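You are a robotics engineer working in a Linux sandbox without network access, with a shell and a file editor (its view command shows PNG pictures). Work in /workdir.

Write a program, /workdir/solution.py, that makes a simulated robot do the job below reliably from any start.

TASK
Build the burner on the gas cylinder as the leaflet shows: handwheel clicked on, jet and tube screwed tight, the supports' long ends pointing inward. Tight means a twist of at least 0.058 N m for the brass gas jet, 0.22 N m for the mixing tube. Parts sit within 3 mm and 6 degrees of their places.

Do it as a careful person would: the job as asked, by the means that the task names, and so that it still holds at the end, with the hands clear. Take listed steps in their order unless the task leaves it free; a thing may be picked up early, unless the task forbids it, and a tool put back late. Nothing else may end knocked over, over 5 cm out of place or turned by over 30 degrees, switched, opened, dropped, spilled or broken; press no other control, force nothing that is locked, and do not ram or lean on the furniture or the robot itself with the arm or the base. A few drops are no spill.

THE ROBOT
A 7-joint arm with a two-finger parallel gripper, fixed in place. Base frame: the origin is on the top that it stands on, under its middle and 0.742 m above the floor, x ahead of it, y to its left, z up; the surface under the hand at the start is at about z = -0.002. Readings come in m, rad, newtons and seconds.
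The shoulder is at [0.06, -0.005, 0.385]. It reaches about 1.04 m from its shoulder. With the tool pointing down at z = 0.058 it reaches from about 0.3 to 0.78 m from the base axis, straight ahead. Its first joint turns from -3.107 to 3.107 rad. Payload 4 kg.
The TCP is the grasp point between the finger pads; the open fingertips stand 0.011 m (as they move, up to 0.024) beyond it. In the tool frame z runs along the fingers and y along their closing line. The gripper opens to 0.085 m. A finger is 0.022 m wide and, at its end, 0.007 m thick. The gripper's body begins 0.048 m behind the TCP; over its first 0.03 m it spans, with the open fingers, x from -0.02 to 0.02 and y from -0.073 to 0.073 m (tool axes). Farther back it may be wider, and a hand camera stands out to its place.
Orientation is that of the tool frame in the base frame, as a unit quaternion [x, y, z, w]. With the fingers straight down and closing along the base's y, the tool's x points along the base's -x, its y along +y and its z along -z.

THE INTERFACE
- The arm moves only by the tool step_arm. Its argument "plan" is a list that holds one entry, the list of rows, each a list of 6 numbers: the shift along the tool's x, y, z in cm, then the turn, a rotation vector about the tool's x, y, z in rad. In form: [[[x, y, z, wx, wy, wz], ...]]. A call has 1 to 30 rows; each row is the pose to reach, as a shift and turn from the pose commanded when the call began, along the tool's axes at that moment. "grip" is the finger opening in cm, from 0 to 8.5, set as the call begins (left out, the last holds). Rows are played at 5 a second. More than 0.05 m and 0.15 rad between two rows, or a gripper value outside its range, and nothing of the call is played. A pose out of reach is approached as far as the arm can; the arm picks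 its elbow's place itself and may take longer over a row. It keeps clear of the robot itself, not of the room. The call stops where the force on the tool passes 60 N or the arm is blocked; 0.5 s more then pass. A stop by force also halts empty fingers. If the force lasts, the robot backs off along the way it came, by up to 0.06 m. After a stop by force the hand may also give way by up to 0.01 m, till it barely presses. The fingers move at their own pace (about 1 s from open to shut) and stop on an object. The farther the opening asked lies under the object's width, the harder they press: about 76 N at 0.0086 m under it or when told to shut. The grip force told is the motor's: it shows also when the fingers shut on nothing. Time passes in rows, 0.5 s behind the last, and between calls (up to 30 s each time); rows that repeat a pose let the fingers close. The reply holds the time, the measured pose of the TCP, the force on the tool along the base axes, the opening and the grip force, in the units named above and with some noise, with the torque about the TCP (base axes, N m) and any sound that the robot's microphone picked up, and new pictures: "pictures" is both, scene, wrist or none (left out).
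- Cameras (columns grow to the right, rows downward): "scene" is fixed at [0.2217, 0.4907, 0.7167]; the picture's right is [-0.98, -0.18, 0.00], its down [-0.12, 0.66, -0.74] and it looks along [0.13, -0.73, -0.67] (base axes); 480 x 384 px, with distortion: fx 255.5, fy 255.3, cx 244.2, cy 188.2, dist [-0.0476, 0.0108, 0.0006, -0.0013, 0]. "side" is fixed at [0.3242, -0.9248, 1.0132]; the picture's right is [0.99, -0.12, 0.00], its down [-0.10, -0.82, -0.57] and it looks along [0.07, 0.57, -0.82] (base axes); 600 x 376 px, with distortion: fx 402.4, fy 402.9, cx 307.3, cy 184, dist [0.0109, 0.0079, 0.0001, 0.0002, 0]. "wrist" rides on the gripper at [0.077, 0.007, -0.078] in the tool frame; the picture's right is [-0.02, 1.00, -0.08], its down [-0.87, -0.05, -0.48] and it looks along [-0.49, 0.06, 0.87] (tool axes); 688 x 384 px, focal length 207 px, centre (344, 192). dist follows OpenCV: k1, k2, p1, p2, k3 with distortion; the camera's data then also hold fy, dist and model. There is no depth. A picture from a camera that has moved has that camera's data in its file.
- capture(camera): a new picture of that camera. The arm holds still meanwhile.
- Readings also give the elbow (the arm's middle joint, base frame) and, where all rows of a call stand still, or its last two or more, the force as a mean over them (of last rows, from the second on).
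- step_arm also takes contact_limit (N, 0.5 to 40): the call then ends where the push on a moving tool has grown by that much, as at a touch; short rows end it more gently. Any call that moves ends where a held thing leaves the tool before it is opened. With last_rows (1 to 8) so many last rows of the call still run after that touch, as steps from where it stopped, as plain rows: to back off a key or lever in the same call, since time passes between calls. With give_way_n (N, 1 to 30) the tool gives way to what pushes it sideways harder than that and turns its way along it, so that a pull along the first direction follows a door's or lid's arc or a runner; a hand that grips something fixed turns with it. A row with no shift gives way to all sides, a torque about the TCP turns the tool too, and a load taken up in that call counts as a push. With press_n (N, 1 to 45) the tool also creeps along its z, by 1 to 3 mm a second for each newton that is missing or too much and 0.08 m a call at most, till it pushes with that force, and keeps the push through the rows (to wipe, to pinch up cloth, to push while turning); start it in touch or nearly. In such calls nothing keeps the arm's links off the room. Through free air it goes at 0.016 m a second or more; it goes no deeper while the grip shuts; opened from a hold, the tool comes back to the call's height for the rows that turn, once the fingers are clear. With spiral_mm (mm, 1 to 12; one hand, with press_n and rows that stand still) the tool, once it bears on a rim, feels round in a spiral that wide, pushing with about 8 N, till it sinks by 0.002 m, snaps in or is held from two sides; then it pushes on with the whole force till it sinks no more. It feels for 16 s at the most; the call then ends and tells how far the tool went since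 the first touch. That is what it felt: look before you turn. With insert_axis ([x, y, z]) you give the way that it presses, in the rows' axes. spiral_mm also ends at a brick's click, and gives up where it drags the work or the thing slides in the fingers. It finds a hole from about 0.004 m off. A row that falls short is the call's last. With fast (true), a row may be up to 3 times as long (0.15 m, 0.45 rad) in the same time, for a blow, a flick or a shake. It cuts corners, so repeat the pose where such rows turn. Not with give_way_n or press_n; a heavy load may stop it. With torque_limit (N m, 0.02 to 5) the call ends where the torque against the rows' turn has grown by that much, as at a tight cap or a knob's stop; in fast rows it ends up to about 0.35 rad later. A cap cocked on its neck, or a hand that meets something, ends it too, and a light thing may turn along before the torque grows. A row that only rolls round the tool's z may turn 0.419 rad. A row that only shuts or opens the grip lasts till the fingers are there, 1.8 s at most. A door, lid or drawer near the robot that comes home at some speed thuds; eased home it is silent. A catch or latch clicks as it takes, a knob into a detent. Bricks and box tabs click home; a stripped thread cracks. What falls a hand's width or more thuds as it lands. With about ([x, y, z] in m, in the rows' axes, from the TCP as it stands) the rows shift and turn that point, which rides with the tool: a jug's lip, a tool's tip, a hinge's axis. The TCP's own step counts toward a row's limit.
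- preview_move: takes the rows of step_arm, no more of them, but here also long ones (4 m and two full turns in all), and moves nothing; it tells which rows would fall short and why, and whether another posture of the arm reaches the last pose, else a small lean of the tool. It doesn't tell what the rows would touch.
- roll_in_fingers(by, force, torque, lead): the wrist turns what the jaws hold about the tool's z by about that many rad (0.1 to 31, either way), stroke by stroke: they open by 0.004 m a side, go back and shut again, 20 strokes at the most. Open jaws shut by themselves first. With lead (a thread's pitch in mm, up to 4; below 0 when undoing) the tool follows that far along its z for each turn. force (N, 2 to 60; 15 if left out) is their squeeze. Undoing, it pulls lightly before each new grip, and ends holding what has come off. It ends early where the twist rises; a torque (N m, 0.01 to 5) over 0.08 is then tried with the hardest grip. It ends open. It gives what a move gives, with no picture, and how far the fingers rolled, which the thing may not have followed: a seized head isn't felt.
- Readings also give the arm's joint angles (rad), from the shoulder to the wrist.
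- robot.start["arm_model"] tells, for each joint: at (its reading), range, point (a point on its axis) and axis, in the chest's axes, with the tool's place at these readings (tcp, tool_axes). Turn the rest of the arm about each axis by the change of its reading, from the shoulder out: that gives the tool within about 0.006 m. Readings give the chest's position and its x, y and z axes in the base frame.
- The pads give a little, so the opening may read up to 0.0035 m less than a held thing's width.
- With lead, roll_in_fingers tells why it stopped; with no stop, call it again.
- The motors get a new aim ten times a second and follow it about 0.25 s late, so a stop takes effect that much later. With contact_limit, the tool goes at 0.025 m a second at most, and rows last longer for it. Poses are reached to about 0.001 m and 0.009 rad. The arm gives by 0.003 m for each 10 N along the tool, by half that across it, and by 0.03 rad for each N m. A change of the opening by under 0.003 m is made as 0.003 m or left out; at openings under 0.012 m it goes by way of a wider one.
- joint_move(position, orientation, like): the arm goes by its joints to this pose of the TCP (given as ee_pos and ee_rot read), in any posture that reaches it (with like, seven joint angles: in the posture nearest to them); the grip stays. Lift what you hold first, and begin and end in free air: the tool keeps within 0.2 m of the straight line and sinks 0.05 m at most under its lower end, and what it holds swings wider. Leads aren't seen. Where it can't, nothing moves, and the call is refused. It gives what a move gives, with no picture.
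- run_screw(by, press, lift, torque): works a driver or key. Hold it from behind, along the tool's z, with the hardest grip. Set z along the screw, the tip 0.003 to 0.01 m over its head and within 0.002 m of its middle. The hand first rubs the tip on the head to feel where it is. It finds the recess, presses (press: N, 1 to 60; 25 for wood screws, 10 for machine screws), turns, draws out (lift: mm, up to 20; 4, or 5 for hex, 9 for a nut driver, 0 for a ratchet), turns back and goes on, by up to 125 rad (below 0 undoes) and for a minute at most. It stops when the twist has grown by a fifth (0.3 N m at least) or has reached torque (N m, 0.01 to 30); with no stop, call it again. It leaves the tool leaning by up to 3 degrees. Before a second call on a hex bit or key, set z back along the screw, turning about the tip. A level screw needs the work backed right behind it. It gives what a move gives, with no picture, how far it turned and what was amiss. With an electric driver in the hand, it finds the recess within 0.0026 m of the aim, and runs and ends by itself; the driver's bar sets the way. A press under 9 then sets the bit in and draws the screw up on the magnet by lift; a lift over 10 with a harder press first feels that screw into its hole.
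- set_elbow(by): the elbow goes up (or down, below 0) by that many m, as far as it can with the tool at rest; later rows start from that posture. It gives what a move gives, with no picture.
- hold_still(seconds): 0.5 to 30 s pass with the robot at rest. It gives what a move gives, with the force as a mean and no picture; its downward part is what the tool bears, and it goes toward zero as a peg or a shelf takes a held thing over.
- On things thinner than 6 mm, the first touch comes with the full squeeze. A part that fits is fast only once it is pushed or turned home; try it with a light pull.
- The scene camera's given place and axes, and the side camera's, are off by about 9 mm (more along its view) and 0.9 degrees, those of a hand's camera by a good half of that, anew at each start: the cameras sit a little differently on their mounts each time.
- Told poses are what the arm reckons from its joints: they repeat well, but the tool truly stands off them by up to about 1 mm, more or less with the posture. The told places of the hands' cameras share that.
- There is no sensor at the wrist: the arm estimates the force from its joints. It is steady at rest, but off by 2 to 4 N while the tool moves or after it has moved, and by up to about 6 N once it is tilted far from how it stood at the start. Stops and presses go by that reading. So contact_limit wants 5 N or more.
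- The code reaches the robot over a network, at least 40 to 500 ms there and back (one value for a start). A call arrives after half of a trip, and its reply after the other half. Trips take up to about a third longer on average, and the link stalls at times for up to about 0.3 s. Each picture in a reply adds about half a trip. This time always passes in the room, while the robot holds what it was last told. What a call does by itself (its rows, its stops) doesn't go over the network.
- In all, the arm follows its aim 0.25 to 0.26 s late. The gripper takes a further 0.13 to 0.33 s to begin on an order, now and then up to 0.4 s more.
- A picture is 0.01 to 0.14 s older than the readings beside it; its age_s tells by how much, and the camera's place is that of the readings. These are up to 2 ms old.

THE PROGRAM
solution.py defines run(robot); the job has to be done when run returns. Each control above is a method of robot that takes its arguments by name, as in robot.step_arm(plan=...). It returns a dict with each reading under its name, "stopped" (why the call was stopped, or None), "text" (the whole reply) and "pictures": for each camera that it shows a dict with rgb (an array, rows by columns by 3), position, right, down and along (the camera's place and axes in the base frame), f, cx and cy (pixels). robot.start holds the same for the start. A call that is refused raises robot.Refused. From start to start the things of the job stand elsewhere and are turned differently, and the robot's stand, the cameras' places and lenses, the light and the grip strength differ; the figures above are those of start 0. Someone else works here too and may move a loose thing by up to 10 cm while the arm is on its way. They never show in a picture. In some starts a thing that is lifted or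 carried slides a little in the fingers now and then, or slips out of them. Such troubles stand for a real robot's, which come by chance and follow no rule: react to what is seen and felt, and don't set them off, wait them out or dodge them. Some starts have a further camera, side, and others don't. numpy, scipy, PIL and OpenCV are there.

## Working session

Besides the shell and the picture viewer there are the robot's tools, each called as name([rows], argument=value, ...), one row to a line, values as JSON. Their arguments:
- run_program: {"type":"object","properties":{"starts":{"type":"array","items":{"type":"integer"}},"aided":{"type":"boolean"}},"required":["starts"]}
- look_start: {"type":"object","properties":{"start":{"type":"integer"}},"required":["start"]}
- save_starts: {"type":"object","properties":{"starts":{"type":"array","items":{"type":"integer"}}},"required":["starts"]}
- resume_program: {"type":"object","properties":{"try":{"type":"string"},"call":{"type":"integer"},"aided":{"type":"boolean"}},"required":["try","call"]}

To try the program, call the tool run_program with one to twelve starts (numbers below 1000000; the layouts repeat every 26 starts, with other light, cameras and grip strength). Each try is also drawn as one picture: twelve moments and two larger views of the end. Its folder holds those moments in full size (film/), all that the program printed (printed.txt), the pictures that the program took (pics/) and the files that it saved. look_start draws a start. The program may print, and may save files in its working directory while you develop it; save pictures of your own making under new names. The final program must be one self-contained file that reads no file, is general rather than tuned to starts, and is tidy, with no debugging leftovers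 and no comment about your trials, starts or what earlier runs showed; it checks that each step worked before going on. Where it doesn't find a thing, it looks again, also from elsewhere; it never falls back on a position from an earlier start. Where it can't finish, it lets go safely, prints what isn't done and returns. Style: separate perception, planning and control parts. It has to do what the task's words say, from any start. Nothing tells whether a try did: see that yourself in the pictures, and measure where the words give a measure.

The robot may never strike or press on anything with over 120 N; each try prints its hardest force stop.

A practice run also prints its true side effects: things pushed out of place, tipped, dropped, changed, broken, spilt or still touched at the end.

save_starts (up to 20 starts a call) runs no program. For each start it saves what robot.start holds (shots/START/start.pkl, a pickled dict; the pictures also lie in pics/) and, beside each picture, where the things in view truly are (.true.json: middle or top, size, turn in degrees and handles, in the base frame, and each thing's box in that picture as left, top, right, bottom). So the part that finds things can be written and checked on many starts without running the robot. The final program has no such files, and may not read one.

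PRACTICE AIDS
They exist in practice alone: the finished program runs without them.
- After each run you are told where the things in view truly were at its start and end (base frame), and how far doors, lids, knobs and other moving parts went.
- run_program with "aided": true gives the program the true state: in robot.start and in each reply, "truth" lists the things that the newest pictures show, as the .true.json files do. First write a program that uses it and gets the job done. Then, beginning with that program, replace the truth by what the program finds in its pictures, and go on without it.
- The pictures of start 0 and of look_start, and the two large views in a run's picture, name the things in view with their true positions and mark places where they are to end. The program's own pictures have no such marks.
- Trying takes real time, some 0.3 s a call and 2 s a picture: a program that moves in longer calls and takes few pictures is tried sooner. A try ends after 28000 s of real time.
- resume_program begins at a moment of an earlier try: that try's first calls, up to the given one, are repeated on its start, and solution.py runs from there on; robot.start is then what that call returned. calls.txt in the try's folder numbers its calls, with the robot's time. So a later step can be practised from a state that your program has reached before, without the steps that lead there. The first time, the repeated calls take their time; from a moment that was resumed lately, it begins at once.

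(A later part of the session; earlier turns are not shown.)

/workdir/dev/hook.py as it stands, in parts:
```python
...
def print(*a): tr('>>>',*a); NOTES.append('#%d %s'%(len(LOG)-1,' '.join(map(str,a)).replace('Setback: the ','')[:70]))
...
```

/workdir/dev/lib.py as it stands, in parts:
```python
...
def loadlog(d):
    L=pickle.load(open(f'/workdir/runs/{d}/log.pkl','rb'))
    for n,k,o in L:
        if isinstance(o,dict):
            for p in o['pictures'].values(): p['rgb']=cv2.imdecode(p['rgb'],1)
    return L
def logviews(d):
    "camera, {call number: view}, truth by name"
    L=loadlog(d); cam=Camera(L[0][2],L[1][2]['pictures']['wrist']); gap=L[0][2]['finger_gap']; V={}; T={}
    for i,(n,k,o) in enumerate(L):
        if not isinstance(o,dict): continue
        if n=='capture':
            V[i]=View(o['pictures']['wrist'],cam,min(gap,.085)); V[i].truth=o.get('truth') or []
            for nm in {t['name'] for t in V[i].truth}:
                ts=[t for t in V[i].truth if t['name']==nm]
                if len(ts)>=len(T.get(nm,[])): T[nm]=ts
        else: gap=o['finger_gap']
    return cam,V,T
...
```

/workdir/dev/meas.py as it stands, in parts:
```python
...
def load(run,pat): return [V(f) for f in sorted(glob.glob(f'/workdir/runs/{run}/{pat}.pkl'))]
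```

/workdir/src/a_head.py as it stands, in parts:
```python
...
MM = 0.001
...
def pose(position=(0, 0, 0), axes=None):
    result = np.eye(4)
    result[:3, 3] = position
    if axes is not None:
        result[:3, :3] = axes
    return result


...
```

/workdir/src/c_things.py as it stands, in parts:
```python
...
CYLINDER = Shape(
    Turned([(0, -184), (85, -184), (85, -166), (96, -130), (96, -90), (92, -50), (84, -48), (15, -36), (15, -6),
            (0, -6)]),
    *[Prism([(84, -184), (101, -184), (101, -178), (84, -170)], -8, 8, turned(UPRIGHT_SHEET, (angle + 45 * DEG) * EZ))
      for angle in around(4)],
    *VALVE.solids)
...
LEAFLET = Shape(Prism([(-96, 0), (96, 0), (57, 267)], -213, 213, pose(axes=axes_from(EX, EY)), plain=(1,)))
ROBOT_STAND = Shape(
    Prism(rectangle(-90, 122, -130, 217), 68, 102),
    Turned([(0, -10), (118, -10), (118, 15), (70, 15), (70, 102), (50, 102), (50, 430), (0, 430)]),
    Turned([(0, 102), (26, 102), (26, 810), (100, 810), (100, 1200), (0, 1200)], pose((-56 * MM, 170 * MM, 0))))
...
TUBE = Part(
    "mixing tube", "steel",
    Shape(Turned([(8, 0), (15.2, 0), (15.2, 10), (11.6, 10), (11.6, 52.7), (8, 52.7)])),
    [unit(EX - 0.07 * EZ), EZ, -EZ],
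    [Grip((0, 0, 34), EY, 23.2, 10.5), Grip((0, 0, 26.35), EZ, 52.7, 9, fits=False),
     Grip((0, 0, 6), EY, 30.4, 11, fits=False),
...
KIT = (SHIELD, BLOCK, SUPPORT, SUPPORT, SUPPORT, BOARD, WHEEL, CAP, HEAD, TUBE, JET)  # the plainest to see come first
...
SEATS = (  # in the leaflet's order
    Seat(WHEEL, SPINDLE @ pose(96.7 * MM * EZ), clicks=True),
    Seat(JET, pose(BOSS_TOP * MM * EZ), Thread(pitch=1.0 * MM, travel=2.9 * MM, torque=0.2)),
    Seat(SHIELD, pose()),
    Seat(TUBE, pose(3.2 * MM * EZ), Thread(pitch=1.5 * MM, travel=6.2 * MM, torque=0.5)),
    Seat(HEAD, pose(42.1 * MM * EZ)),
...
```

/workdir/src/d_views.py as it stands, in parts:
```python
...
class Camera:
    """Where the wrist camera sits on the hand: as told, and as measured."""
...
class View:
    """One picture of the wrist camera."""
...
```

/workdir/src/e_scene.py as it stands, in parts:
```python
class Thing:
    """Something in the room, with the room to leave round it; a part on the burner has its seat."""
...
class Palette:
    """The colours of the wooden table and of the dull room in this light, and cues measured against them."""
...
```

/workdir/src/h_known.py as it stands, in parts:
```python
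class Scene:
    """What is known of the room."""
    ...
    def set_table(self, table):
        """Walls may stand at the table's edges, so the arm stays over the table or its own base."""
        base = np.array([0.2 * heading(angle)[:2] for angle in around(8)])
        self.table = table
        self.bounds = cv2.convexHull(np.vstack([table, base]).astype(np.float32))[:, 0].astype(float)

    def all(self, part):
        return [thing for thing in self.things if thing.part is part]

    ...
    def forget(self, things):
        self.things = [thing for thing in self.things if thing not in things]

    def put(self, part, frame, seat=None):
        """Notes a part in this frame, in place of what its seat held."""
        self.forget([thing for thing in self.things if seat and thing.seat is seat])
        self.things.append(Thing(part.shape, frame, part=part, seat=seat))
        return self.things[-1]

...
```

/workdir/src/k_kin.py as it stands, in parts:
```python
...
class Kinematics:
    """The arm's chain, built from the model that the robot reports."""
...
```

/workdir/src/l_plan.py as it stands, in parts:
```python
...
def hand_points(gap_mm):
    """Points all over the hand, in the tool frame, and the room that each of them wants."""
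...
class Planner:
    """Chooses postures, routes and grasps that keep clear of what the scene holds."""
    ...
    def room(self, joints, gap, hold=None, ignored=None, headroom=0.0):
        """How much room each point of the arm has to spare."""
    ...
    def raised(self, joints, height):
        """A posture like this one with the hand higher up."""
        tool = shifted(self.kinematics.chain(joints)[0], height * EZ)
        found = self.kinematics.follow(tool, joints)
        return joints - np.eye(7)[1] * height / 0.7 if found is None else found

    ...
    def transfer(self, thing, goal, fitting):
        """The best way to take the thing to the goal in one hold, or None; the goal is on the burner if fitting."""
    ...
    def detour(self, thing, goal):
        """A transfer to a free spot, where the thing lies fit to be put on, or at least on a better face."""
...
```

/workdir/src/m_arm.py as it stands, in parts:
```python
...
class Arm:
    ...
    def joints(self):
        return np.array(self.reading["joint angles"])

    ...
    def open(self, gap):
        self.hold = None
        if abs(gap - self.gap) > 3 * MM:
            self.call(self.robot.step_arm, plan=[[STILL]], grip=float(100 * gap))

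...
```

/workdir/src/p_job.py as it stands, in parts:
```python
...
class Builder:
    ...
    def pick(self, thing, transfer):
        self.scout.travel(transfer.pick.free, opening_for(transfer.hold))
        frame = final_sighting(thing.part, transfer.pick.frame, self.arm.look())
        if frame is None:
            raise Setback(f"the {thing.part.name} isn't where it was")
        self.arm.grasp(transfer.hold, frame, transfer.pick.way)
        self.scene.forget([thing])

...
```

```bash
cd /workdir && cut -c1-200 runs/021_start52/trace.txt | sed 's/  */ /g' | head -75
```

```text
#33 t66 c27 take_stock shi[ 0.62 -0.29] blo[ 0.33 -0.07] sup[ 0.28 -0.11] sup[ 0.32 -0.07] sup[ 0.36 -0.02] boa[ 0.31 -0.45] han[ 0.35 -0.47] cap[ 0.39 -0.59] hea[ 0.51 -0.12] tub[ 0.68 -0.5 ] jet[ 0.
#33 t66 c27 survey valve [ 0.383 -0.217 0.182] 1.000 level -2.1
#38 t84 c30 look_again handwheel 2 views ag 0.67 at [ 0.351 -0.469 0.025] moved [-0.4 -0.1 0. ] 0.4deg err [ 0.3 0.5 -0.6] 0.8deg
#38 t84 c30 pick handwheel grip 0 cost 0.3 0.1 tilts [0, 0]
#41 t98 c30 final_sighting ag 0.63 [-0.2 -0.1 0.1] 0.0deg err [ 0.1 0.3 -0.5] 0.8deg
#47 t117 c30 frame_in_hand gap 32.8 ag 0.38>0.49 [-0.1 -0.3 0.2] 0.8deg err [ 0.1 -0.2 -0.3] 0.6deg was err [-0.1 -0. -0.2] 0.1deg
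#52 t123 c30 step_arm stopped in row 9: TOUCH; the commanded pose now lies on the row's line, as far along as the tool got [-1.7, -1.3, 0.5]
#53 t126 c30 press 20 N at [ 292.7 -279.6 173.7]
#54 t128 c30 step_arm heard: snap [-25.9, -17.8, 1.0]
#54 t128 c30 press 32 N at [ 293.3 -278.9 173.9]
#55 t129 c30 insert True at [-0.6 0.6 -0.1] 0.7deg F [-14.2, -9.0, -0.2]
#62 t141 c31 frame_on_burner handwheel ag 0.69 [-0.2 0.2 -0.6] 0.4deg err [-0.3 -0.5 -0.6] 0.5deg
#62 t141 c31 do_step ===== handwheel
#67 t149 c33 look_again gas jet 2 views ag 0.74 at [ 0.559 -0.482 0.005] moved [ 0.3 0.2 -1.3] 90.0deg err [-0.3 -0.5 0.1] 0.7deg
#67 t149 c43 detour grip 1 cost 0.6 0.5 tilts [15, 0]
#67 t149 c43 pick gas jet grip 1 cost 0.6 0.5 tilts [15, 0]
#70 t166 c43 final_sighting ag 0.67 [ 0.1 0. -0.1] 0.0deg err [-0.2 -0.5 0. ] 0.7deg
#85 t199 c44 look_again gas jet 2 views ag 0.69 at [ 0.69 -0.103 0.005] moved [ 0. -2.6 0.2] 0.2deg err [ 0. -0.6 0.2] 0.2deg
#85 t199 c45 pick gas jet grip 0 cost 1.2 2.2 tilts [36, 54]
#89 t208 c45 final_sighting ag 0.60 [-0.4 0. -0. ] 0.0deg err [-0.4 -0.6 0.2] 0.2deg
#96 t223 c45 frame_in_hand gap 14.5 ag 0.35>0.71 [ 0.5 -0. 0.2] 0.0deg err [ 0.3 -1.6 -0.2] 0.3deg was err [ 0.3 -1.5 0.4] 0.3deg
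#102 t229 c45 insert True at [-0.1 -0.6 0.1] 0.2deg F [1.7, -1.5, 2.3]
#110 t317 c46 roll_in_fingers fingers rolled: 15.621 | strokes: 7 | stopped: the twist at the wrist rose to the torque asked for [1.2, -1.3, 2.0]
#117 t328 c46 frame_on_burner gas jet ag 0.70 [0.1 0.2 0.9] 1.3deg err [ 0.3 -0.6 0.7] 1.3deg
#117 t328 c46 do_step ===== gas jet
#121 t334 c47 look_again wind shield 2 views ag 0.81 at [ 0.615 -0.287 0.011] moved [-0.4 0. -0.5] 0.0deg err [-0. -0.1 -0.5] 0.0deg
#121 t334 c48 pick wind shield grip 0 cost 0.0 0.0 tilts [0, 0]
#124 t339 c48 final_sighting ag 0.83 [0.2 0.3 0.1] 0.0deg err [ 0.2 0.2 -0.4] 0.0deg
#131 t350 c49 frame_in_hand gap 2.7 ag 0.41>0.77 [0. 0.4 0.6] 0.4deg err [-0.3 -0. -0.5] 0.2deg was err [-0. 0.3 0.2] 0.2deg
#137 t359 c49 insert True at [-0.6 0. -0.1] 0.1deg F [1.2, -0.7, -1.4]
#144 t370 c49 frame_on_burner wind shield ag 0.82 [-0.1 -0.3 -0.4] 0.1deg err [ 0.1 -0.1 -0.7] 0.1deg
#144 t370 c49 do_step ===== wind shield
#148 t378 c50 look_again mixing tube 2 views ag 0.53 at [ 0.672 -0.496 0.012] moved [0.2 0.2 0.1] 1.1deg err [-0.6 1. -0.2] 0.7deg
#148 t378 c53 pick mixing tube grip 0 cost 2.5 0.9 tilts [58, 36]
#153 t391 c53 final_sighting ag 0.46 [-0.4 -0.2 0. ] 0.0deg err [-1. 0.8 -0.2] 0.7deg
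#160 t407 c53 frame_in_hand gap 23.2 ag 0.57>0.65 [-0. -0.2 0.2] 1.0deg err [0.7 0.3 0.7] 1.4deg was err [0.9 0.2 0.8] 0.4deg
#166 t415 c53 insert True at [0.3 0.4 0.5] 0.0deg F [1.1, -4.1, 2.2]
#175 t496 c54 roll_in_fingers fingers rolled: 17.628 | strokes: 6 [0.4, -1.1, 0.7]
#176 t563 c54 roll_in_fingers fingers rolled: 10.996 | strokes: 6 | stopped: the twist at the wrist rose to the torque asked for [0.5, -0.3, 0.1]
#182 t573 c54 frame_on_burner mixing tube ag 0.68 [-0.2 0. 0.5] 0.1deg err [-0. -0.8 0. ] 0.1deg
#182 t573 c54 do_step ===== mixing tube
#188 t592 c59 look_again burner head 2 views ag 0.71 at [ 0.507 -0.121 0.012] moved [ 0.2 -0.1 0.2] 0.0deg err [ 0.7 -0.6 -0. ] 0.0deg
#188 t592 c60 pick burner head grip 0 cost 0.3 0.2 tilts [18, 18]
#191 t600 c60 final_sighting ag 0.68 [ 0.2 0.1 -0.1] 0.0deg err [ 0.9 -0.4 -0.2] 0.0deg
#198 t612 c61 frame_in_hand gap 54.8 ag 0.46>0.63 [-0.7 0.1 0.3] 0.2deg err [ 0.3 -0.2 0.3] 0.2deg was err [ 0.9 -0.7 0.4] 0.2deg
#204 t619 c61 insert True at [-0. -0.2 0.7] 0.1deg F [-0.1, -0.1, 2.0]
#211 t628 c61 frame_on_burner burner head ag 0.73 [0. 0.1 0.4] 0.1deg err [ 0.2 -0.7 0.2] 0.1deg
#211 t628 c61 do_step ===== burner head
#215 t634 c62 look_again burner cap 2 views ag 0.81 at [ 0.39 -0.586 0.006] moved [-0.4 -0.1 -0.3] 0.0deg err [ 0.3 -0.4 -1.2] 0.0deg
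#215 t634 c63 pick burner cap grip 0 cost 0.2 0.3 tilts [0, 0]
#218 t639 c63 final_sighting ag 0.82 [-0.1 -0.2 -0.1] 0.0deg err [ 0.2 -0.6 -1.2] 0.0deg
#224 t649 c63 frame_in_hand gap 56.0 ag 0.52>0.76 [0.1 0. 0.5] 0.7deg err [ 0.4 -0.1 -0.9] 0.7deg was err [ 0.4 0. -0.4] 0.2deg
#230 t656 c63 insert True at [-0.5 0.3 0. ] 0.1deg F [0.9, 0.7, -1.1]
#237 t666 c63 frame_on_burner burner cap ag 0.80 [ 0.1 0. -0.3] 0.5deg err [ 0.3 -0.8 -0.4] 0.5deg
#237 t666 c63 do_step ===== burner cap
#242 t674 c69 look_again pan support 2 views ag 0.61 at [ 0.281 -0.108 0.064] moved [0.2 0.7 0.2] 0.2deg err [ 0.2 -0.1 -0.1] 0.1deg
#242 t674 c69 pick pan support grip 3 cost 1.1 0.3 tilts [18, 18]
#244 t686 c69 final_sighting ag 0.65 [-0.4 -0.1 0.2] 0.0deg err [-0.2 -0.2 0.1] 0.1deg
#253 t705 c70 frame_in_hand gap 71.5 ag 0.52>0.62 [-0.2 -0.1 0.3] 0.3deg err [ 0.3 -0.5 -0.4] 0.3deg was err [ 0.6 -0.6 -0.1] 0.5deg
#259 t713 c70 insert True at [-0.1 0.2 1.1] 0.3deg F [3.8, -0.7, 5.3]
#265 t720 c70 frame_on_burner pan support ag 0.64 [-0.2 1.7 0.6] 2.6deg err [-0.1 -0.4 0. ] 0.5deg
#265 t720 c70 do_step ===== pan support
#270 t729 c71 look_again pan support 2 views ag 0.66 at [ 0.32 -0.065 0.064] moved [-0.1 -0.4 0.2] 0.1deg err [ 0.1 -0.4 -0. ] 0.2deg
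#270 t729 c72 pick pan support grip 0 cost 0.9 0.0 tilts [3, 0]
#273 t736 c72 final_sighting ag 0.65 [-0.2 0.6 0.2] 0.0deg err [-0.1 0.2 0.2] 0.2deg
#280 t750 c72 frame_in_hand gap 5.5 ag 0.65>0.75 [-0.1 0.3 -0.1] 0.3deg err [ 0.3 -0.7 -0. ] 0.9deg was err [ 0.3 -0.4 -0.2] 0.8deg
#286 t758 c72 insert True at [-0.5 -0.6 1.1] 0.6deg F [1.3, -0.9, 3.8]
#293 t769 c73 frame_on_burner pan support ag 0.63 [-0.2 -0.5 0.7] 1.3deg err [-0. -0.1 -0.9] 0.3deg
#293 t769 c73 do_step ===== pan support
#298 t777 c74 look_again pan support 2 views ag 0.65 at [ 0.359 -0.022 0.064] moved [ 0.2 -0.2 0.3] 0.0deg err [-0.1 -0.1 -0.2] 0.2deg
#298 t777 c74 pick pan support grip 0 cost 0.6 0.0 tilts [3, 0]
#301 t791 c74 final_sighting ag 0.61 [-0.2 -0. -0.1] 0.0deg err [-0.3 -0.1 -0.3] 0.2deg
#308 t806 c74 frame_in_hand gap 5.5 ag 0.64>0.68 [ 0.1 0.1 -0.2] 0.2deg err [ 1.5 -1. -0.1] 0.3deg was err [ 1.5 -0.9 -0.3] 0.3deg
#313 t814 c74 step_arm stopped in row 13: TOUCH; the commanded pose now lies on the row's line, as far along as the tool got [0.8, 2.3, 2.2]
#314 t815 c74 insert True at [ 0.3 -0.1 1.5] 0.4deg F [0.4, 1.5, 0.6]
```

View /workdir/runs/021_start52/film.png

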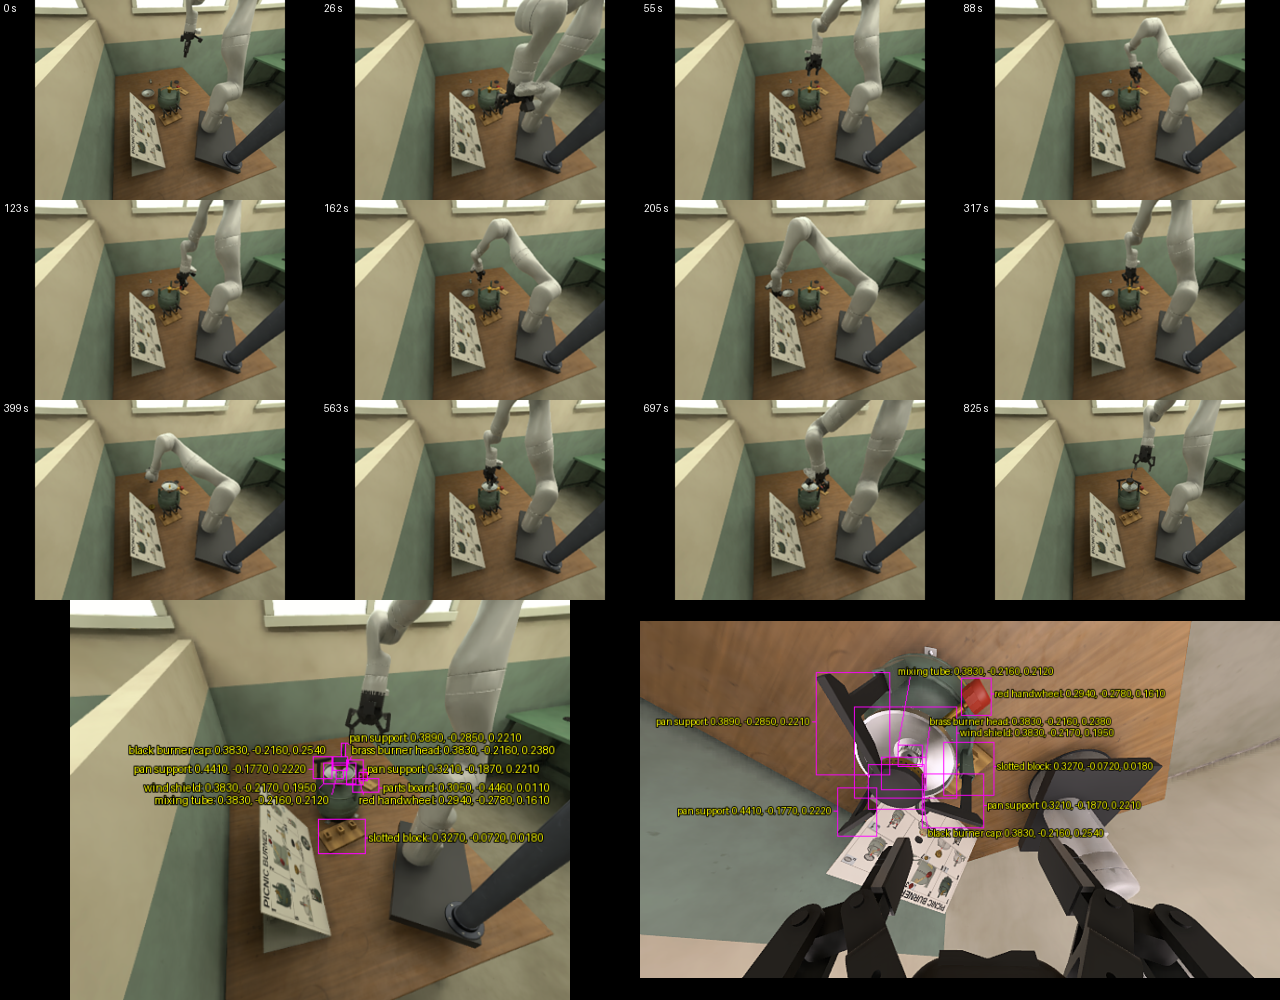

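```bash
cd /workdir && cat > dev/sb.sh <<'E'
#!/bin/bash
# sb.sh RUN [before] : setbacks with context
for d in /workdir/runs/$1*; do grep -q ">>> S\|REFUSED\|Trace" $d/trace.txt && { echo "== ${d##*/}"; grep -B${2:-2} ">>> S\|REFUSED\|Trace" $d/trace.txt | grep -v '^--' | sed 's/  */ /g; s/; the commanded pose.*got//' | cut -c1-170; }; done; true
E
chmod +x dev/sb.sh; dev/sb.sh 021; grep -h "frame_on_burner pan\|pick pan" runs/021*/trace.txt | sed 's/  */ /g' | cut -d' ' -f7-14 | paste - -; grep -h "press 8\|False" runs/021*/trace.txt | cut -c1-120
```

```text
== 021_start56
#151 t428 c69 detour grip 0 cost 1.0 0.6 tilts [22, 22]
#151 t428 c69 pick mixing tube grip 0 cost 1.0 0.6 tilts [22, 22]
#152 t433 c70 >>> Setback: there is no clear way for the arm.
#158 t449 c77 detour grip 0 cost 1.3 0.7 tilts [22, 22]
#158 t449 c77 pick mixing tube grip 0 cost 1.3 0.7 tilts [22, 22]
#159 t457 c78 >>> Setback: there is no clear way for the arm.
#166 t467 c86 pick mixing tube grip 0 cost 1.2 0.7 tilts [22, 22]
#173 t489 c87 final_sighting ag 0.48 [-2.4 0.9 0.2] 0.0deg err [-2.3 0.1 0.1] 0.1deg
#181 t504 c87 REFUSED joint_move it found no way there; nothing moved
#181 t504 c87 >>> Setback: the robot refused a move: it found no way there; nothing moved.
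== 021_start59
#107 t314 c37 pick wind shield grip 0 cost 0.2 0.0 tilts [0, 0]
#110 t329 c38 final_sighting ag 0.83 [-0.2 0.1 0.1] 0.0deg err [-0.4 -0. 0.7] 0.0deg
#113 t334 c38 >>> Setback: the wind shield isn't in the fingers.
== 021_start63
#132 t353 c44 pick mixing tube grip 0 cost 3.2 1.0 tilts [58, 36]
#135 t372 c44 final_sighting ag 0.53 [-0.1 -0.2 -0.1] 0.0deg err [-0.2 -0.9 -0.7] 0.2deg
#139 t378 c45 >>> Setback: there is no clear way for the arm.
grip 3 cost 1.1 0.3 tilts [18, 18]	ag 0.64 [-0.2 1.7 0.6] 2.6deg err [-0.1
grip 0 cost 0.9 0.0 tilts [3, 0]	ag 0.63 [-0.2 -0.5 0.7] 1.3deg err [-0.
grip 0 cost 0.6 0.0 tilts [3, 0]	ag 0.59 [ 1.5 -1.2 0.4] 2.5deg err
grip 0 cost 0.4 0.2 tilts [15, 18]	ag 0.61 [-1.4 1.1 0.2] 2.5deg err [-0.2
grip 0 cost 0.9 0.3 tilts [15, 18]	ag 0.63 [-1.5 -1.3 0.1] 2.3deg err [
grip 0 cost 0.6 0.0 tilts [3, 0]	ag 0.60 [ 1.2 -0.5 0.7] 1.5deg err
grip 0 cost 0.2 0.3 tilts [15, 18]	ag 0.67 [-0.5 -1.6 -0.2] 2.2deg err [
grip 0 cost 0.9 1.0 tilts [33, 36]	ag 0.66 [1.8 0.5 0.7] 2.5deg err [-0.
grip 3 cost 1.0 1.0 tilts [36, 36]	ag 0.69 [-0.9 1.5 -0.1] 2.4deg err [-0.1
grip 0 cost 0.2 0.1 tilts [3, 0]	ag 0.72 [-0.3 1.9 0.8] 2.4deg err [
grip 0 cost 0.1 0.1 tilts [3, 0]	ag 0.69 [-0.9 -0.7 0.6] 1.0deg err [-0.4
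grip 0 cost 0.5 0.0 tilts [3, 0]	ag 0.74 [ 1.7 -0.7 0.7] 2.5deg err
#53 t118 c31 press 8 N at [ 391.8 -209.9  166.3]
#53 t128 c30 press 8 N at [ 441.3 -422.4  161.6]
#189 t498 c52 press 8 N at [ 350.9 -417.1  215.7]
```

```bash
cd /workdir/dev && cat >> lib.py <<'E'
PN={p.name:p for p in KIT}
class Run:
    def __init__(s,d):
        d=os.path.basename(glob.glob(f'/workdir/runs/{d.replace("_","_start") if "start" not in d else d}')[0])
        s.d=d; s.L=pickle.load(open(f'/workdir/runs/{d}/log.pkl','rb')); s.S=pickle.load(open(f'/workdir/runs/{d}/states.pkl','rb')); s.kin=Kinematics(s.L[0][2])
        s.keys=sorted(k for k in s.S if isinstance(k,int)); s.cam=Camera(s.L[0][2],s.L[1][2]['pictures']['wrist'])
        if s.keys: s.cam.mount=s.S[s.keys[0]]['mount']
    def reading(s,i):
        while not (isinstance(s.L[i][2],dict) and 'joint angles' in s.L[i][2]): i-=1
        return s.L[i][2]
    def q(s,i): return np.array(s.reading(i)['joint angles'])
    def caps(s,a,b): return [i for i in range(a,min(b+1,len(s.L))) if s.L[i][0]=='capture']
    def view(s,i):
        p=dict(s.L[i][2]['pictures']['wrist']); p['rgb']=cv2.imdecode(p['rgb'],1); v=View(p,s.cam,float(np.clip(s.reading(i)['finger_gap'],0,.085))); v.truth=s.L[i][2].get('truth') or []; return v
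    def scene(s,i):
        S=s.S[max(k for k in s.keys if k<=i)]; sc=Scene(); sc.set_table(S['table']); sc.valve=S['valve']; sc.floor=sc.level=S['level']; sc.headroom=.14
        sc.palette=Palette.__new__(Palette); sc.palette.room,sc.palette.table=S['pal']; sc.things+=[Thing(CYLINDER,sc.valve),Thing(LEAFLET,S['leaflet'],.01)]
        for n,F,k in S['things']: sc.put(PN[n],F,None if k is None else SEATS[k])
        return sc
def why(pl,q,gap,hold=None,ignored=None):
    "which thing is nearest to which body point"
    sc=pl.scene; keep=sc.things; r=pl.room(q,gap,hold,ignored); k=r.argmin(); n=len(hand_points(round(gap/MM))[0]); who='floor/wall'
    for t in keep:
        sc.things=[x for x in keep if x is not t]
        if pl.room(q,gap,hold,ignored)[k]>r[k]+1e-6: who=t.part.name if t.part else {id(CYLINDER):'cyl',id(LEAFLET):'leaflet',id(ROBOT_STAND):'stand'}[id(t.shape)]
    sc.things=keep
    return '%.1f %s %s'%(r[k]/MM,'hand%s'%np.round(hand_points(round(gap/MM))[0][k]/MM) if k<n else 'arm%d'%(k-n) if k<n+12 else 'load',who)
E
cat > t20.py <<'E'
from lib import *
for d,i,j in (('021_56',151,152),('021_63',132,139),('021_56',166,181)):
    R=Run(d); sc=R.scene(i); pl=Planner(R.kin,sc); th=sc.all(TUBE)[0]; g=sc.valve@SEATS[3].start
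    tf=pl.transfer(th,g,True) or pl.detour(th,g); a=R.q(j); held=j-i>2; b=tf.place.loaded if held else tf.pick.free; hold=tf.hold if held else None
    if held: sc.forget([th])
    print(d,a.round(2),b.round(2), R.L[j][1].get('like'))
    for q in (a,b): print('  ',[why(pl,x,.03,hold) for x in [q]+[pl.raised(q,h) for h in (.05,.12,.2,.3)]])
    print('  tuck',[why(pl,np.r_[q[0],.15,0,1.35,q[4:]],.03,hold) for q in (a,b)])
E
python t20.py
```

```text
021_56 [-0.93  0.78  0.03  2.02 -0.35  0.63 -1.88] [-1.16  0.83  0.    2.17  2.38 -0.47 -0.26] None
   ['26.4 hand[-52.  16. -56.] handwheel', '45.9 hand[-52.  16. -56.] handwheel', '81.5 hand[-11. -15.  23.] handwheel', '105.9 arm3 floor/wall', '105.8 arm3 floor/wall']
   ['31.4 hand[-11.  15.  23.] mixing tube', '58.2 arm3 floor/wall', '58.3 arm3 floor/wall', '58.3 arm3 floor/wall', '58.3 arm3 floor/wall']
  tuck ['60.9 hand[  75.  -46. -100.] floor/wall', '-22.2 hand[-52. -16. -56.] floor/wall']
021_63 [-1.12  1.25 -0.19  1.54 -0.42  1.25  2.78] [0.04 0.78 0.   1.34 0.4  1.53 0.61] None
   ['6.2 hand[ 8. 30. 20.] cyl', '-10.2 hand[ 14.  48. -32.] handwheel', '13.3 hand[-18.  31. -15.] handwheel', '54.8 arm3 floor/wall', '54.9 arm3 floor/wall']
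   ['25.1 load gas jet', '75.8 load gas jet', '196.5 arm3 floor/wall', '196.8 arm11 stand', '147.1 arm11 stand']
  tuck ['46.0 arm3 floor/wall', '84.0 arm11 stand']
021_56 [-0.56  0.15 -0.01  1.35  1.25 -0.13 -0.24] [ 0.06  0.96  0.    1.62  0.12  0.18 -0.17] [0.05575242506449726, 0.8587710861099026, 0.0, 1.6240113010843924, 0.07864820263890554, 0.27560860920065805, -0.12726892324882966]
   ['101.3 arm11 stand', '108.9 arm11 stand', '137.1 arm11 stand', '-6.3 arm11 stand', '-39.9 arm11 stand']
   ['50.1 load floor/wall', '95.0 hand[ -42.  -46. -140.] leaflet', '116.1 hand[ -42.  -46. -100.] leaflet', '143.8 hand[  75.  -46. -100.] floor/wall', '143.8 hand[  75.  -46. -100.] floor/wall']
  tuck ['101.3 arm11 stand', '83.3 arm11 stand']
```

```bash
cd /workdir && ls && wc -l src/*.py && cat src/a_head.py src/k_kin.py
```

```text
__pycache__
dev
pics
runs
shots
solution.py
src
start0
  141 src/a_head.py
  169 src/b_solids.py
  181 src/c_things.py
  264 src/d_views.py
  171 src/e_scene.py
   46 src/h_known.py
  195 src/i_find.py
   76 src/k_kin.py
  250 src/l_plan.py
  177 src/m_arm.py
  229 src/p_job.py
 1899 total
"""Builds the picnic burner on its gas cylinder.

The file has five parts: geometry (small helpers and the shapes of the things), perception
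(finding and measuring things with the wrist camera), planning (postures, clearances, grasps),
control (moving the arm) and the job itself. Lengths are in metres and angles in radians;
poses are 4 x 4 matrices in the base frame unless their name says otherwise.
"""
import collections
import contextlib
import copy
import functools
import itertools

import cv2
import numpy as np
from scipy import ndimage
from scipy.linalg import expm
from scipy.spatial.transform import Rotation

# ======================================================================================
# Geometry
# ======================================================================================

MM = 0.001
DEG = np.pi / 180
EX, EY, EZ = np.eye(3)


def first(row):
    return row[0]


def norm(v):
    return np.linalg.norm(v, axis=-1)


def unit(v):
    v = np.asarray(v, float)
    return v / np.maximum(norm(v), 1e-12)[..., None]


def wrap(angle):
    return (angle + np.pi) % (2 * np.pi) - np.pi


def ramp(value, zero, one):
    return np.clip((value - zero) / (one - zero), 0, 1)


def heading(angle):
    """The level unit vector at this angle from the x axis."""
    return np.array([np.cos(angle), np.sin(angle), 0.0])


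def azimuth(v):
    return np.arctan2(v[1], v[0])


def angle_between(a, b):
    return np.arccos(np.clip(unit(a) @ unit(b), -1, 1))


def rotation(vector):
    return cv2.Rodrigues(np.asarray(vector, float))[0]


def rotation_vector(matrix):
    return Rotation.from_matrix(matrix).as_rotvec()


def pose(position=(0, 0, 0), axes=None):
    result = np.eye(4)
    result[:3, 3] = position
    if axes is not None:
        result[:3, :3] = axes
    return result


def axes_from(z, x_hint):
    """Right-handed axes with the given z, and x as near to the hint as can be."""
    z = unit(z)
    y = unit(np.cross(z, x_hint))
    return np.column_stack([np.cross(y, z), y, z])


def inverse(frame):
    return np.linalg.inv(frame)


def sized(frame, scale):
    """The frame with its axes stretched: the frame of a thing carries the thing's size."""
    return frame @ np.diag([scale, scale, scale, 1.0])


def size_of(frame):
    return norm(frame[:3, 0])


def rigid(frame):
    return sized(frame, 1 / size_of(frame))


def apply(frame, points):
    return np.asarray(points, float) @ frame[:3, :3].T + frame[:3, 3]


def shifted(frame, offset):
    return pose(frame[:3, 3] + offset, frame[:3, :3])


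def turned(frame, vector, about=None):
    """The frame turned by a rotation vector about a point (its own origin if left out)."""
    about = frame[:3, 3] if about is None else about
    turn = rotation(vector)
    return pose(about + turn @ (frame[:3, 3] - about), turn @ frame[:3, :3])


def difference(start, end):
    """The shift and the rotation vector that lead from one pose to another."""
    return end[:3, 3] - start[:3, 3], rotation_vector(rigid(end)[:3, :3] @ rigid(start)[:3, :3].T)


def straight_path(start, end, step, turn_step):
    """Evenly spaced poses after start, up to and including end."""
    shift, turn = difference(start, end)
    count = int(np.ceil(max(norm(shift) / step, norm(turn) / turn_step, 1)))
    return [shifted(turned(start, turn * k / count), shift * k / count) for k in range(1, count + 1)]


def around(count):
    """So many angles, evenly spread over a full turn."""
    return np.arange(count) * 2 * np.pi / count


def lattice(*spans):
    """All offsets on a grid; each span is a direction, how far to go both ways, and the step."""
    offsets = np.zeros((1, 3))
    for direction, reach, step in spans:
        row = np.outer(np.arange(-round(reach / step), round(reach / step) + 1) * step, direction)
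        offsets = (offsets[:, None] + row).reshape(-1, 3)
    return offsets


# ======================================================================================
# Planning
# ======================================================================================

class Kinematics:
    """The arm's chain, built from the model that the robot reports."""

    def __init__(self, start):
        model = start["arm_model"]
        chest = np.array(start["chest position"])
        self.rest = np.array(model["at"])
        self.low, self.high = np.array(model["range"]).T
        self.points = np.array(model["point"]) + chest
        self.axes = unit(model["axis"])
        tool_axes = Rotation.from_matrix(np.array(model["tool_axes"]).T).as_matrix()
        self.tool = pose(np.array(model["tcp"]) + chest, tool_axes)
        self.shoulder = self.points[1]
        self.upper_arm = norm(self.points[3] - self.points[1])
        self.forearm = norm(self.points[5] - self.points[3])
        self.hand = norm(self.tool[:3, 3] - self.points[5])

    def chain(self, joints):
        """The tool's pose, and a point on each joint's axis with its direction."""
        turn, shift = np.eye(3), np.zeros(3)
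        points, axes = np.empty((7, 3)), np.empty((7, 3))
        for k in range(7):
            points[k], axes[k] = turn @ self.points[k] + shift, turn @ self.axes[k]
            turn = turn @ rotation(self.axes[k] * (joints[k] - self.rest[k]))
            shift = points[k] - turn @ self.points[k]
        return pose(shift, turn) @ self.tool, points, axes

    def follow(self, target, seed):
        """The joint angles near the seed that reach the target with the upper arm's roll kept, or None."""
        joints = np.array(seed, float)
        for _ in range(25 if self.elbow_angle(target) else 0):
            tool, points, axes = self.chain(joints)
            shift, turn = difference(tool, target)
            error = np.r_[shift, 0.3 * turn]
            if norm(error) < 0.3 * MM:
                return joints if self.margin(joints) > 0.03 else None
            jacobian = np.vstack([np.cross(axes, tool[:3, 3] - points).T, 0.3 * axes.T]) * (1, 1, 0, 1, 1, 1, 1)
            step = jacobian.T @ np.linalg.solve(jacobian @ jacobian.T + 1e-5 * np.eye(6), error)
            joints += step * min(1.0, 0.5 / np.abs(step).max())
        return None

    def margin(self, joints):
        """How far the joints are from the nearest end of their ranges."""
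        return min((joints - self.low).min(), (self.high - joints).min())

    def elbow_angle(self, target):
        """The bend of the elbow that the target asks for, or None beyond its range."""
        reach = norm(target[:3, 3] - self.hand * target[:3, 2] - self.shoulder)
        cosine = (reach ** 2 - self.upper_arm ** 2 - self.forearm ** 2) / (2 * self.upper_arm * self.forearm)
        return np.arccos(cosine) if np.cos(self.high[3] - 0.04) < cosine < np.cos(0.35) else None

    def postures(self, target):
        """The elbow-up postures that reach the target, one for each way the wrist can bend."""
        elbow = self.elbow_angle(target)
        if elbow is None:
            return []
        wrist = target[:3, 3] - self.hand * target[:3, 2] - self.shoulder
        lean = np.arctan2(norm(wrist[:2]), wrist[2]) - np.arctan2(
            self.forearm * np.sin(elbow), self.upper_arm + self.forearm * np.cos(elbow))
        found = []
        for side in (1, -1):
            joints = np.array([azimuth(wrist), lean, 0, elbow, 0, 0, 0])
            tool, _, axes = self.chain(joints)
            hinge = side * unit(np.cross(tool[:3, 2], target[:3, 2]))
            joints[4] = np.arctan2(np.cross(axes[5], hinge) @ axes[4], axes[5] @ hinge)
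            joints[5] = side * angle_between(tool[:3, 2], target[:3, 2])
            tool, _, axes = self.chain(joints)
            joints[6] = difference(tool, target)[1] @ axes[6]
            found.append(self.follow(target, joints))
        return sorted((joints for joints in found if joints is not None), key=lambda joints: abs(joints[4]))
```

```bash
cd /workdir && cat src/l_plan.py
```

```text
class Setback(Exception):
    """A step didn't work; the message says what was seen or felt."""


Hold = collections.namedtuple("Hold", "part grip frame")  # frame: the part in the tool frame
Berth = collections.namedtuple("Berth", "cost frame way free loaded")  # postures just off the part's frame
Transfer = collections.namedtuple("Transfer", "cost hold pick place")

WIDE_OPEN = 0.085
GRIP_PLAY = 14 * MM  # how much wider than a part the fingers come and go
STANDOFF = 0.05  # where the straight approach to a part begins
STEEPEST = 66 * DEG
PAD_HALF_WIDTH = 11 * MM
SIGHT_LINE = unit((-0.38, -0.04, 0.92))  # from the camera, between the open fingers, in the tool frame
JOINT_LEVERS = np.array([0.8, 0.8, 0.6, 0.6, 0.3, 0.33, 0.1])


@functools.cache
def hand_points(gap_mm):
    """Points all over the hand, in the tool frame, and the room that each of them wants."""
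    hulls = finger_hulls(gap_mm * MM) + WRIST_HULLS
    points = np.vstack(hulls + [np.linspace(a, b, 5) for hull in hulls for a, b in itertools.combinations(hull, 2)])
    margins = 0.5 * MM + 0.1 * (fingertip(gap_mm * MM) - points[:, 2])
    cells = np.where(margins < 2 * MM, 3 * MM, 12 * MM)[:, None]
    kept = np.unique(np.round(points / cells) * cells, axis=0, return_index=True)[1]
    return points[kept], margins[kept]


def backed(tool, distance):
    return tool @ pose(-distance * EZ)


def width_of(hold):
    return hold.grip.width * size_of(hold.frame)


def opening_for(hold):
    return min(width_of(hold) + hold.grip.skew + GRIP_PLAY, WIDE_OPEN)


def way_off(part, frame, on_burner):
    """The shift that takes a part clear of where it is."""
    return unit(frame[:3, 2]) * (part.stroke + 0.025) if on_burner else STANDOFF * EZ


def tilt_cost(tool):
    return (angle_between(tool[:3, 2], -EZ) / (40 * DEG)) ** 2 + (tool[2, 1] / 0.25) ** 2


def route_length(stops):
    return np.sum(0.3 + np.abs(np.diff(stops, axis=0)).max(axis=1))


def hold_with(part, scale, grip, axes, lean):
    """The hold with these tool axes (in the part's frame); a leaning hand pinches with its pads' lower corners."""
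    aside = max(PAD_HALF_WIDTH - grip.reach / max(2 * abs(np.sin(lean)), 1e-6), 0)
    depth = (grip.reach * scale - (PAD_HALF_WIDTH - aside) * abs(np.sin(lean))) / np.cos(lean)
    on_pad = np.array([-np.sign(lean) * aside, 0, fingertip(grip.width * scale) - depth])
    return Hold(part, grip, pose(on_pad, axes.T * scale) @ pose(-grip.point))


def fouls_part(hold):
    """Whether the hand would meet the part elsewhere than at the pinch."""
    shut, wide = width_of(hold) + hold.grip.skew, opening_for(hold)
    for gap, back, least in ((shut, 0, -1.5 * MM), (wide, 0, MM), (wide, 0.02, MM)):
        points = apply(inverse(hold.frame), hand_points(round(gap / MM))[0] - back * EZ)
        if hold.part.shape.distance(points).min() < least:
            return True
    return False


def holds(thing):
    """Each hold that can be had on the thing as it lies, with the frames of the thing that allow it."""
    spins = thing.part.spins(thing.frame)
    for grip, side, angle in itertools.product(thing.part.grips, (1, -1), around(20)):
        line = side * grip.line
        approach = rotation(angle * line) @ (-EX if line[2] else -EZ)
        axes = np.column_stack([np.cross(line, approach), line, approach])
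        by_lean = collections.defaultdict(list)
        for frame in spins:
            rises = rigid(frame)[2, :3] @ axes
            if -rises[2] > np.cos(STEEPEST) and abs(rises[1]) < 0.55:
                by_lean[round(np.arctan2(rises[0], -rises[2]) / (6 * DEG))].append(frame)
        for lean, frames in by_lean.items():
            yield hold_with(thing.part, size_of(thing.frame), grip, axes, lean * 6 * DEG), frames


class Planner:
    """Chooses postures, routes and grasps that keep clear of what the scene holds."""

    def __init__(self, kinematics, scene):
        self.kinematics, self.scene = kinematics, scene
        self.variety = 0.0  # raised after a setback, so that the next try is made another way
        self.chance = np.random.default_rng(0)

    def whim(self):
        return self.variety * self.chance.random()

    def room(self, joints, gap, hold=None, ignored=None, headroom=0.0):
        """How much room each point of the arm has to spare."""
        tool, pivots, _ = self.kinematics.chain(joints)
        hand, margins = hand_points(round(gap / MM))
        arm = np.vstack([np.linspace(apply(tool, -0.18 * EZ), pivots[5], 4), np.linspace(pivots[5], pivots[3], 8)])
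        load = apply(tool @ hold.frame, hold.part.shape.corners) if hold else np.zeros((0, 3))
        points = np.vstack([apply(tool, hand), arm, load])
        distances = np.minimum(self.scene.distance(points, ignored), points[:, 2] - self.scene.floor - headroom)
        return distances - np.r_[margins, np.full(len(arm), 0.065), np.zeros(len(load))]

    def strain(self, joints):
        """A cost for postures near the ends of the joints' ranges."""
        return max(0, 1 - self.kinematics.margin(joints) / 0.4) + 0.15 * abs(joints[4]) + 0.03 * abs(joints[6])

    def raised(self, joints, height):
        """A posture like this one with the hand higher up."""
        tool = shifted(self.kinematics.chain(joints)[0], height * EZ)
        found = self.kinematics.follow(tool, joints)
        return joints - np.eye(7)[1] * height / 0.7 if found is None else found

    def route(self, start, goal, gap, hold):
        """The postures to pass through, ending with the goal; farther from its ends, a route keeps more room."""
        ends = np.array([self.kinematics.chain(joints)[0][:2, 3] for joints in (start, goal)])
        slack = min(0, *[self.room(joints, gap, hold).min() for joints in (start, goal)]) - 2 * MM

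        def roomy(joints):
            away = norm(ends - self.kinematics.chain(joints)[0][:2, 3]).min()
            room = self.room(joints, gap, hold, headroom=np.clip(away - 0.06, 0, self.scene.headroom))
            return room.min() > slack + min(0.03, 0.2 * away)

        @functools.cache
        def passable(a, b):
            count = 2 + int(norm(np.subtract(a, b) * JOINT_LEVERS) / 0.02)
            return all(roomy(joints) for joints in np.linspace(a, b, count))

        ups, downs = ([joints] + [self.raised(joints, height) for height in (0.05, 0.12, 0.2, 0.3)]
                      for joints in (start, goal))
        tucked = [np.r_[joints[0], 0.15, 0, 1.35, joints[4:]] for joints in (start, (start + goal) / 2, goal)]
        routes = [list(dict.fromkeys(map(tuple, [start, up, *middle, down, goal])))
                  for up, middle, down in itertools.product(ups, ([], tucked[1:2], tucked[::2]), downs)]
        for stops in sorted(routes, key=lambda stops: route_length(stops) + self.whim()):
            if all(passable(a, b) for a, b in itertools.pairwise(stops)):
                return np.array(stops[1:])
        raise Setback("there is no clear way for the arm")

    def lookouts(self, joints, camera, point, distance, slant, earlier=(), apart=0.0):
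        """Postures that show a point from about this slant, seen from it apart from the earlier views; best first."""
        now = self.kinematics.chain(joints)[0]
        leans = [np.zeros(3)] + [tilt * DEG * heading(angle) for tilt in (18, 36, 54) for angle in around(10)]
        choices = []
        for lean, roll in itertools.product(leans, around(12)):
            axes = rotation(lean) @ axes_from(-EZ, heading(roll))
            sight = axes @ SIGHT_LINE
            tool = pose(point - distance * sight - axes @ camera.mount[:3, 3], axes)
            if all(angle_between(sight, point - view.eye) > apart for view in earlier):
                cost = (norm(lean) / (40 * DEG)) ** 2 + ((angle_between(sight, -EZ) - slant) / (15 * DEG)) ** 2
                choices.append((cost + 0.2 * norm((axes - now[:3, :3]).ravel()) + self.whim(), tool))
        found = []
        for cost, tool in sorted(choices, key=first):
            for posture in self.kinematics.postures(tool):
                if (not self.scene.hides(point, apply(tool, camera.mount[:3, 3]))
                        and self.room(posture, WIDE_OPEN, headroom=self.scene.headroom / 4).min() > 0.015):
                    found.append((cost + self.strain(posture) + 0.25 * np.abs(posture - joints).max(), posture))
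            if len(found) >= 10:
                break
        return [posture for _, posture in sorted(found, key=first)]

    def berth(self, hold, frame, way, ignored):
        """How the hand gets to a part in this frame, empty along its fingers and loaded along the way; or None."""
        tool, shut, wide = frame @ inverse(hold.frame), width_of(hold), opening_for(hold)
        steps = [(tool, shut), (tool, wide), (shifted(tool, way / 2), shut), (backed(tool, STANDOFF / 2), wide),
                 (backed(tool, STANDOFF), wide), (shifted(tool, way), shut)]
        for posture in self.kinematics.postures(tool):
            cost, postures = tilt_cost(tool) + self.whim(), []
            for target, gap in steps:
                joints = self.kinematics.follow(target, posture)
                room = None if joints is None else self.room(joints, gap, ignored=ignored)
                if room is None or room.min() < 0:
                    break
                cost += (self.strain(joints) + np.sum(np.maximum(1 - room / 0.012, 0)) / 30) / len(steps)
                postures.append(joints)
            else:
                return Berth(cost, frame, way, *postures[-2:])
        return None

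    def best_berth(self, hold, frames, way, ignored):
        berths = (self.berth(hold, frame, way, ignored) for frame in frames
                  if angle_between((frame @ inverse(hold.frame))[:3, 2], -EZ) < STEEPEST)
        return min(filter(None, berths), key=first, default=None)

    def transfer(self, thing, goal, fitting):
        """The best way to take the thing to the goal in one hold, or None; the goal is on the burner if fitting."""
        part = thing.part
        goals = part.spins(goal)
        choices = []
        for hold, frames in holds(thing):
            if hold.grip.fits or not fitting:
                tilts = [min(tilt_cost(frame @ inverse(hold.frame)) for frame in ends) for ends in (frames, goals)]
                choices.append((sum(tilts) + part.grips.index(hold.grip), hold, frames))
        best = None
        for least, hold, frames in sorted(choices, key=first):
            if best and least > best.cost - 0.5:
                break
            pick = not fouls_part(hold) and self.best_berth(hold, frames, way_off(part, thing.frame, thing.seat), thing)
            place = pick and self.best_berth(hold, goals, way_off(part, goal, fitting), thing)
            if place:
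                found = Transfer(pick.cost + place.cost + part.grips.index(hold.grip), hold, pick, place)
                best = min(best or found, found, key=first)
        return best

    def free_spots(self, ignored):
        """A few roomy spots on the table within easy reach."""
        points = ROOM.grid(self.scene.level + 0.01)
        easy = np.abs(norm(points[..., :2]) - 0.55) < 0.17
        merit = np.zeros(easy.shape)
        merit[easy] = np.minimum(self.scene.distance(points[easy], ignored, 0.2), 0.2)
        merit[easy] -= 0.2 * np.abs(norm(points[easy, :2]) - 0.55)
        return ROOM.peaks(merit, 0.08, 3, self.scene.level)[0]

    def detour(self, thing, goal):
        """A transfer to a free spot, where the thing lies fit to be put on, or at least on a better face."""
        part = thing.part
        lies_on = np.argmin([angle_between(up, thing.frame[2, :3]) for up in part.rests])
        for (rank, up), spot in itertools.product(enumerate(part.rests), self.free_spots(thing)):
            frames = sorted(part.lying(up, spot, size_of(goal), 8), key=lambda frame: frame[:3, 2] @ spot)
            for frame in frames[:5]:
                there = self.transfer(thing, frame, False)
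                if there and (rank < lies_on or self.transfer(Thing(part.shape, frame, part=part), goal, True)):
                    return there
        return None

    def resting_place(self, hold):
        """A berth for laying the held part on a free spot."""
        part = hold.part
        for up, spot in itertools.product(part.rests, self.free_spots(None)):
            frames = [spun for frame in part.lying(up, spot, size_of(hold.frame), 4) for spun in part.spins(frame)]
            berth = self.best_berth(hold, frames, STANDOFF * EZ, None)
            if berth:
                return berth
        raise Setback(f"there is no place to lay the {part.name}")

    def screwing(self, thing):
        """The hold from straight above and its berth, with the wrist wound back for turning clockwise."""
        part = thing.part
        hold = hold_with(part, size_of(thing.frame), part.grips[0], axes_from(-EZ, EX), 0.0)
        berths = filter(None, (self.berth(hold, frame, STANDOFF * EZ, thing) for frame in part.spins(thing.frame)))
        berth = min(berths, key=lambda berth: berth.cost + abs(berth.free[6] - 1.3), default=None)
        if berth is None:
            raise Setback(f"the hand can't get over the {part.name}")
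        return hold, berth
```

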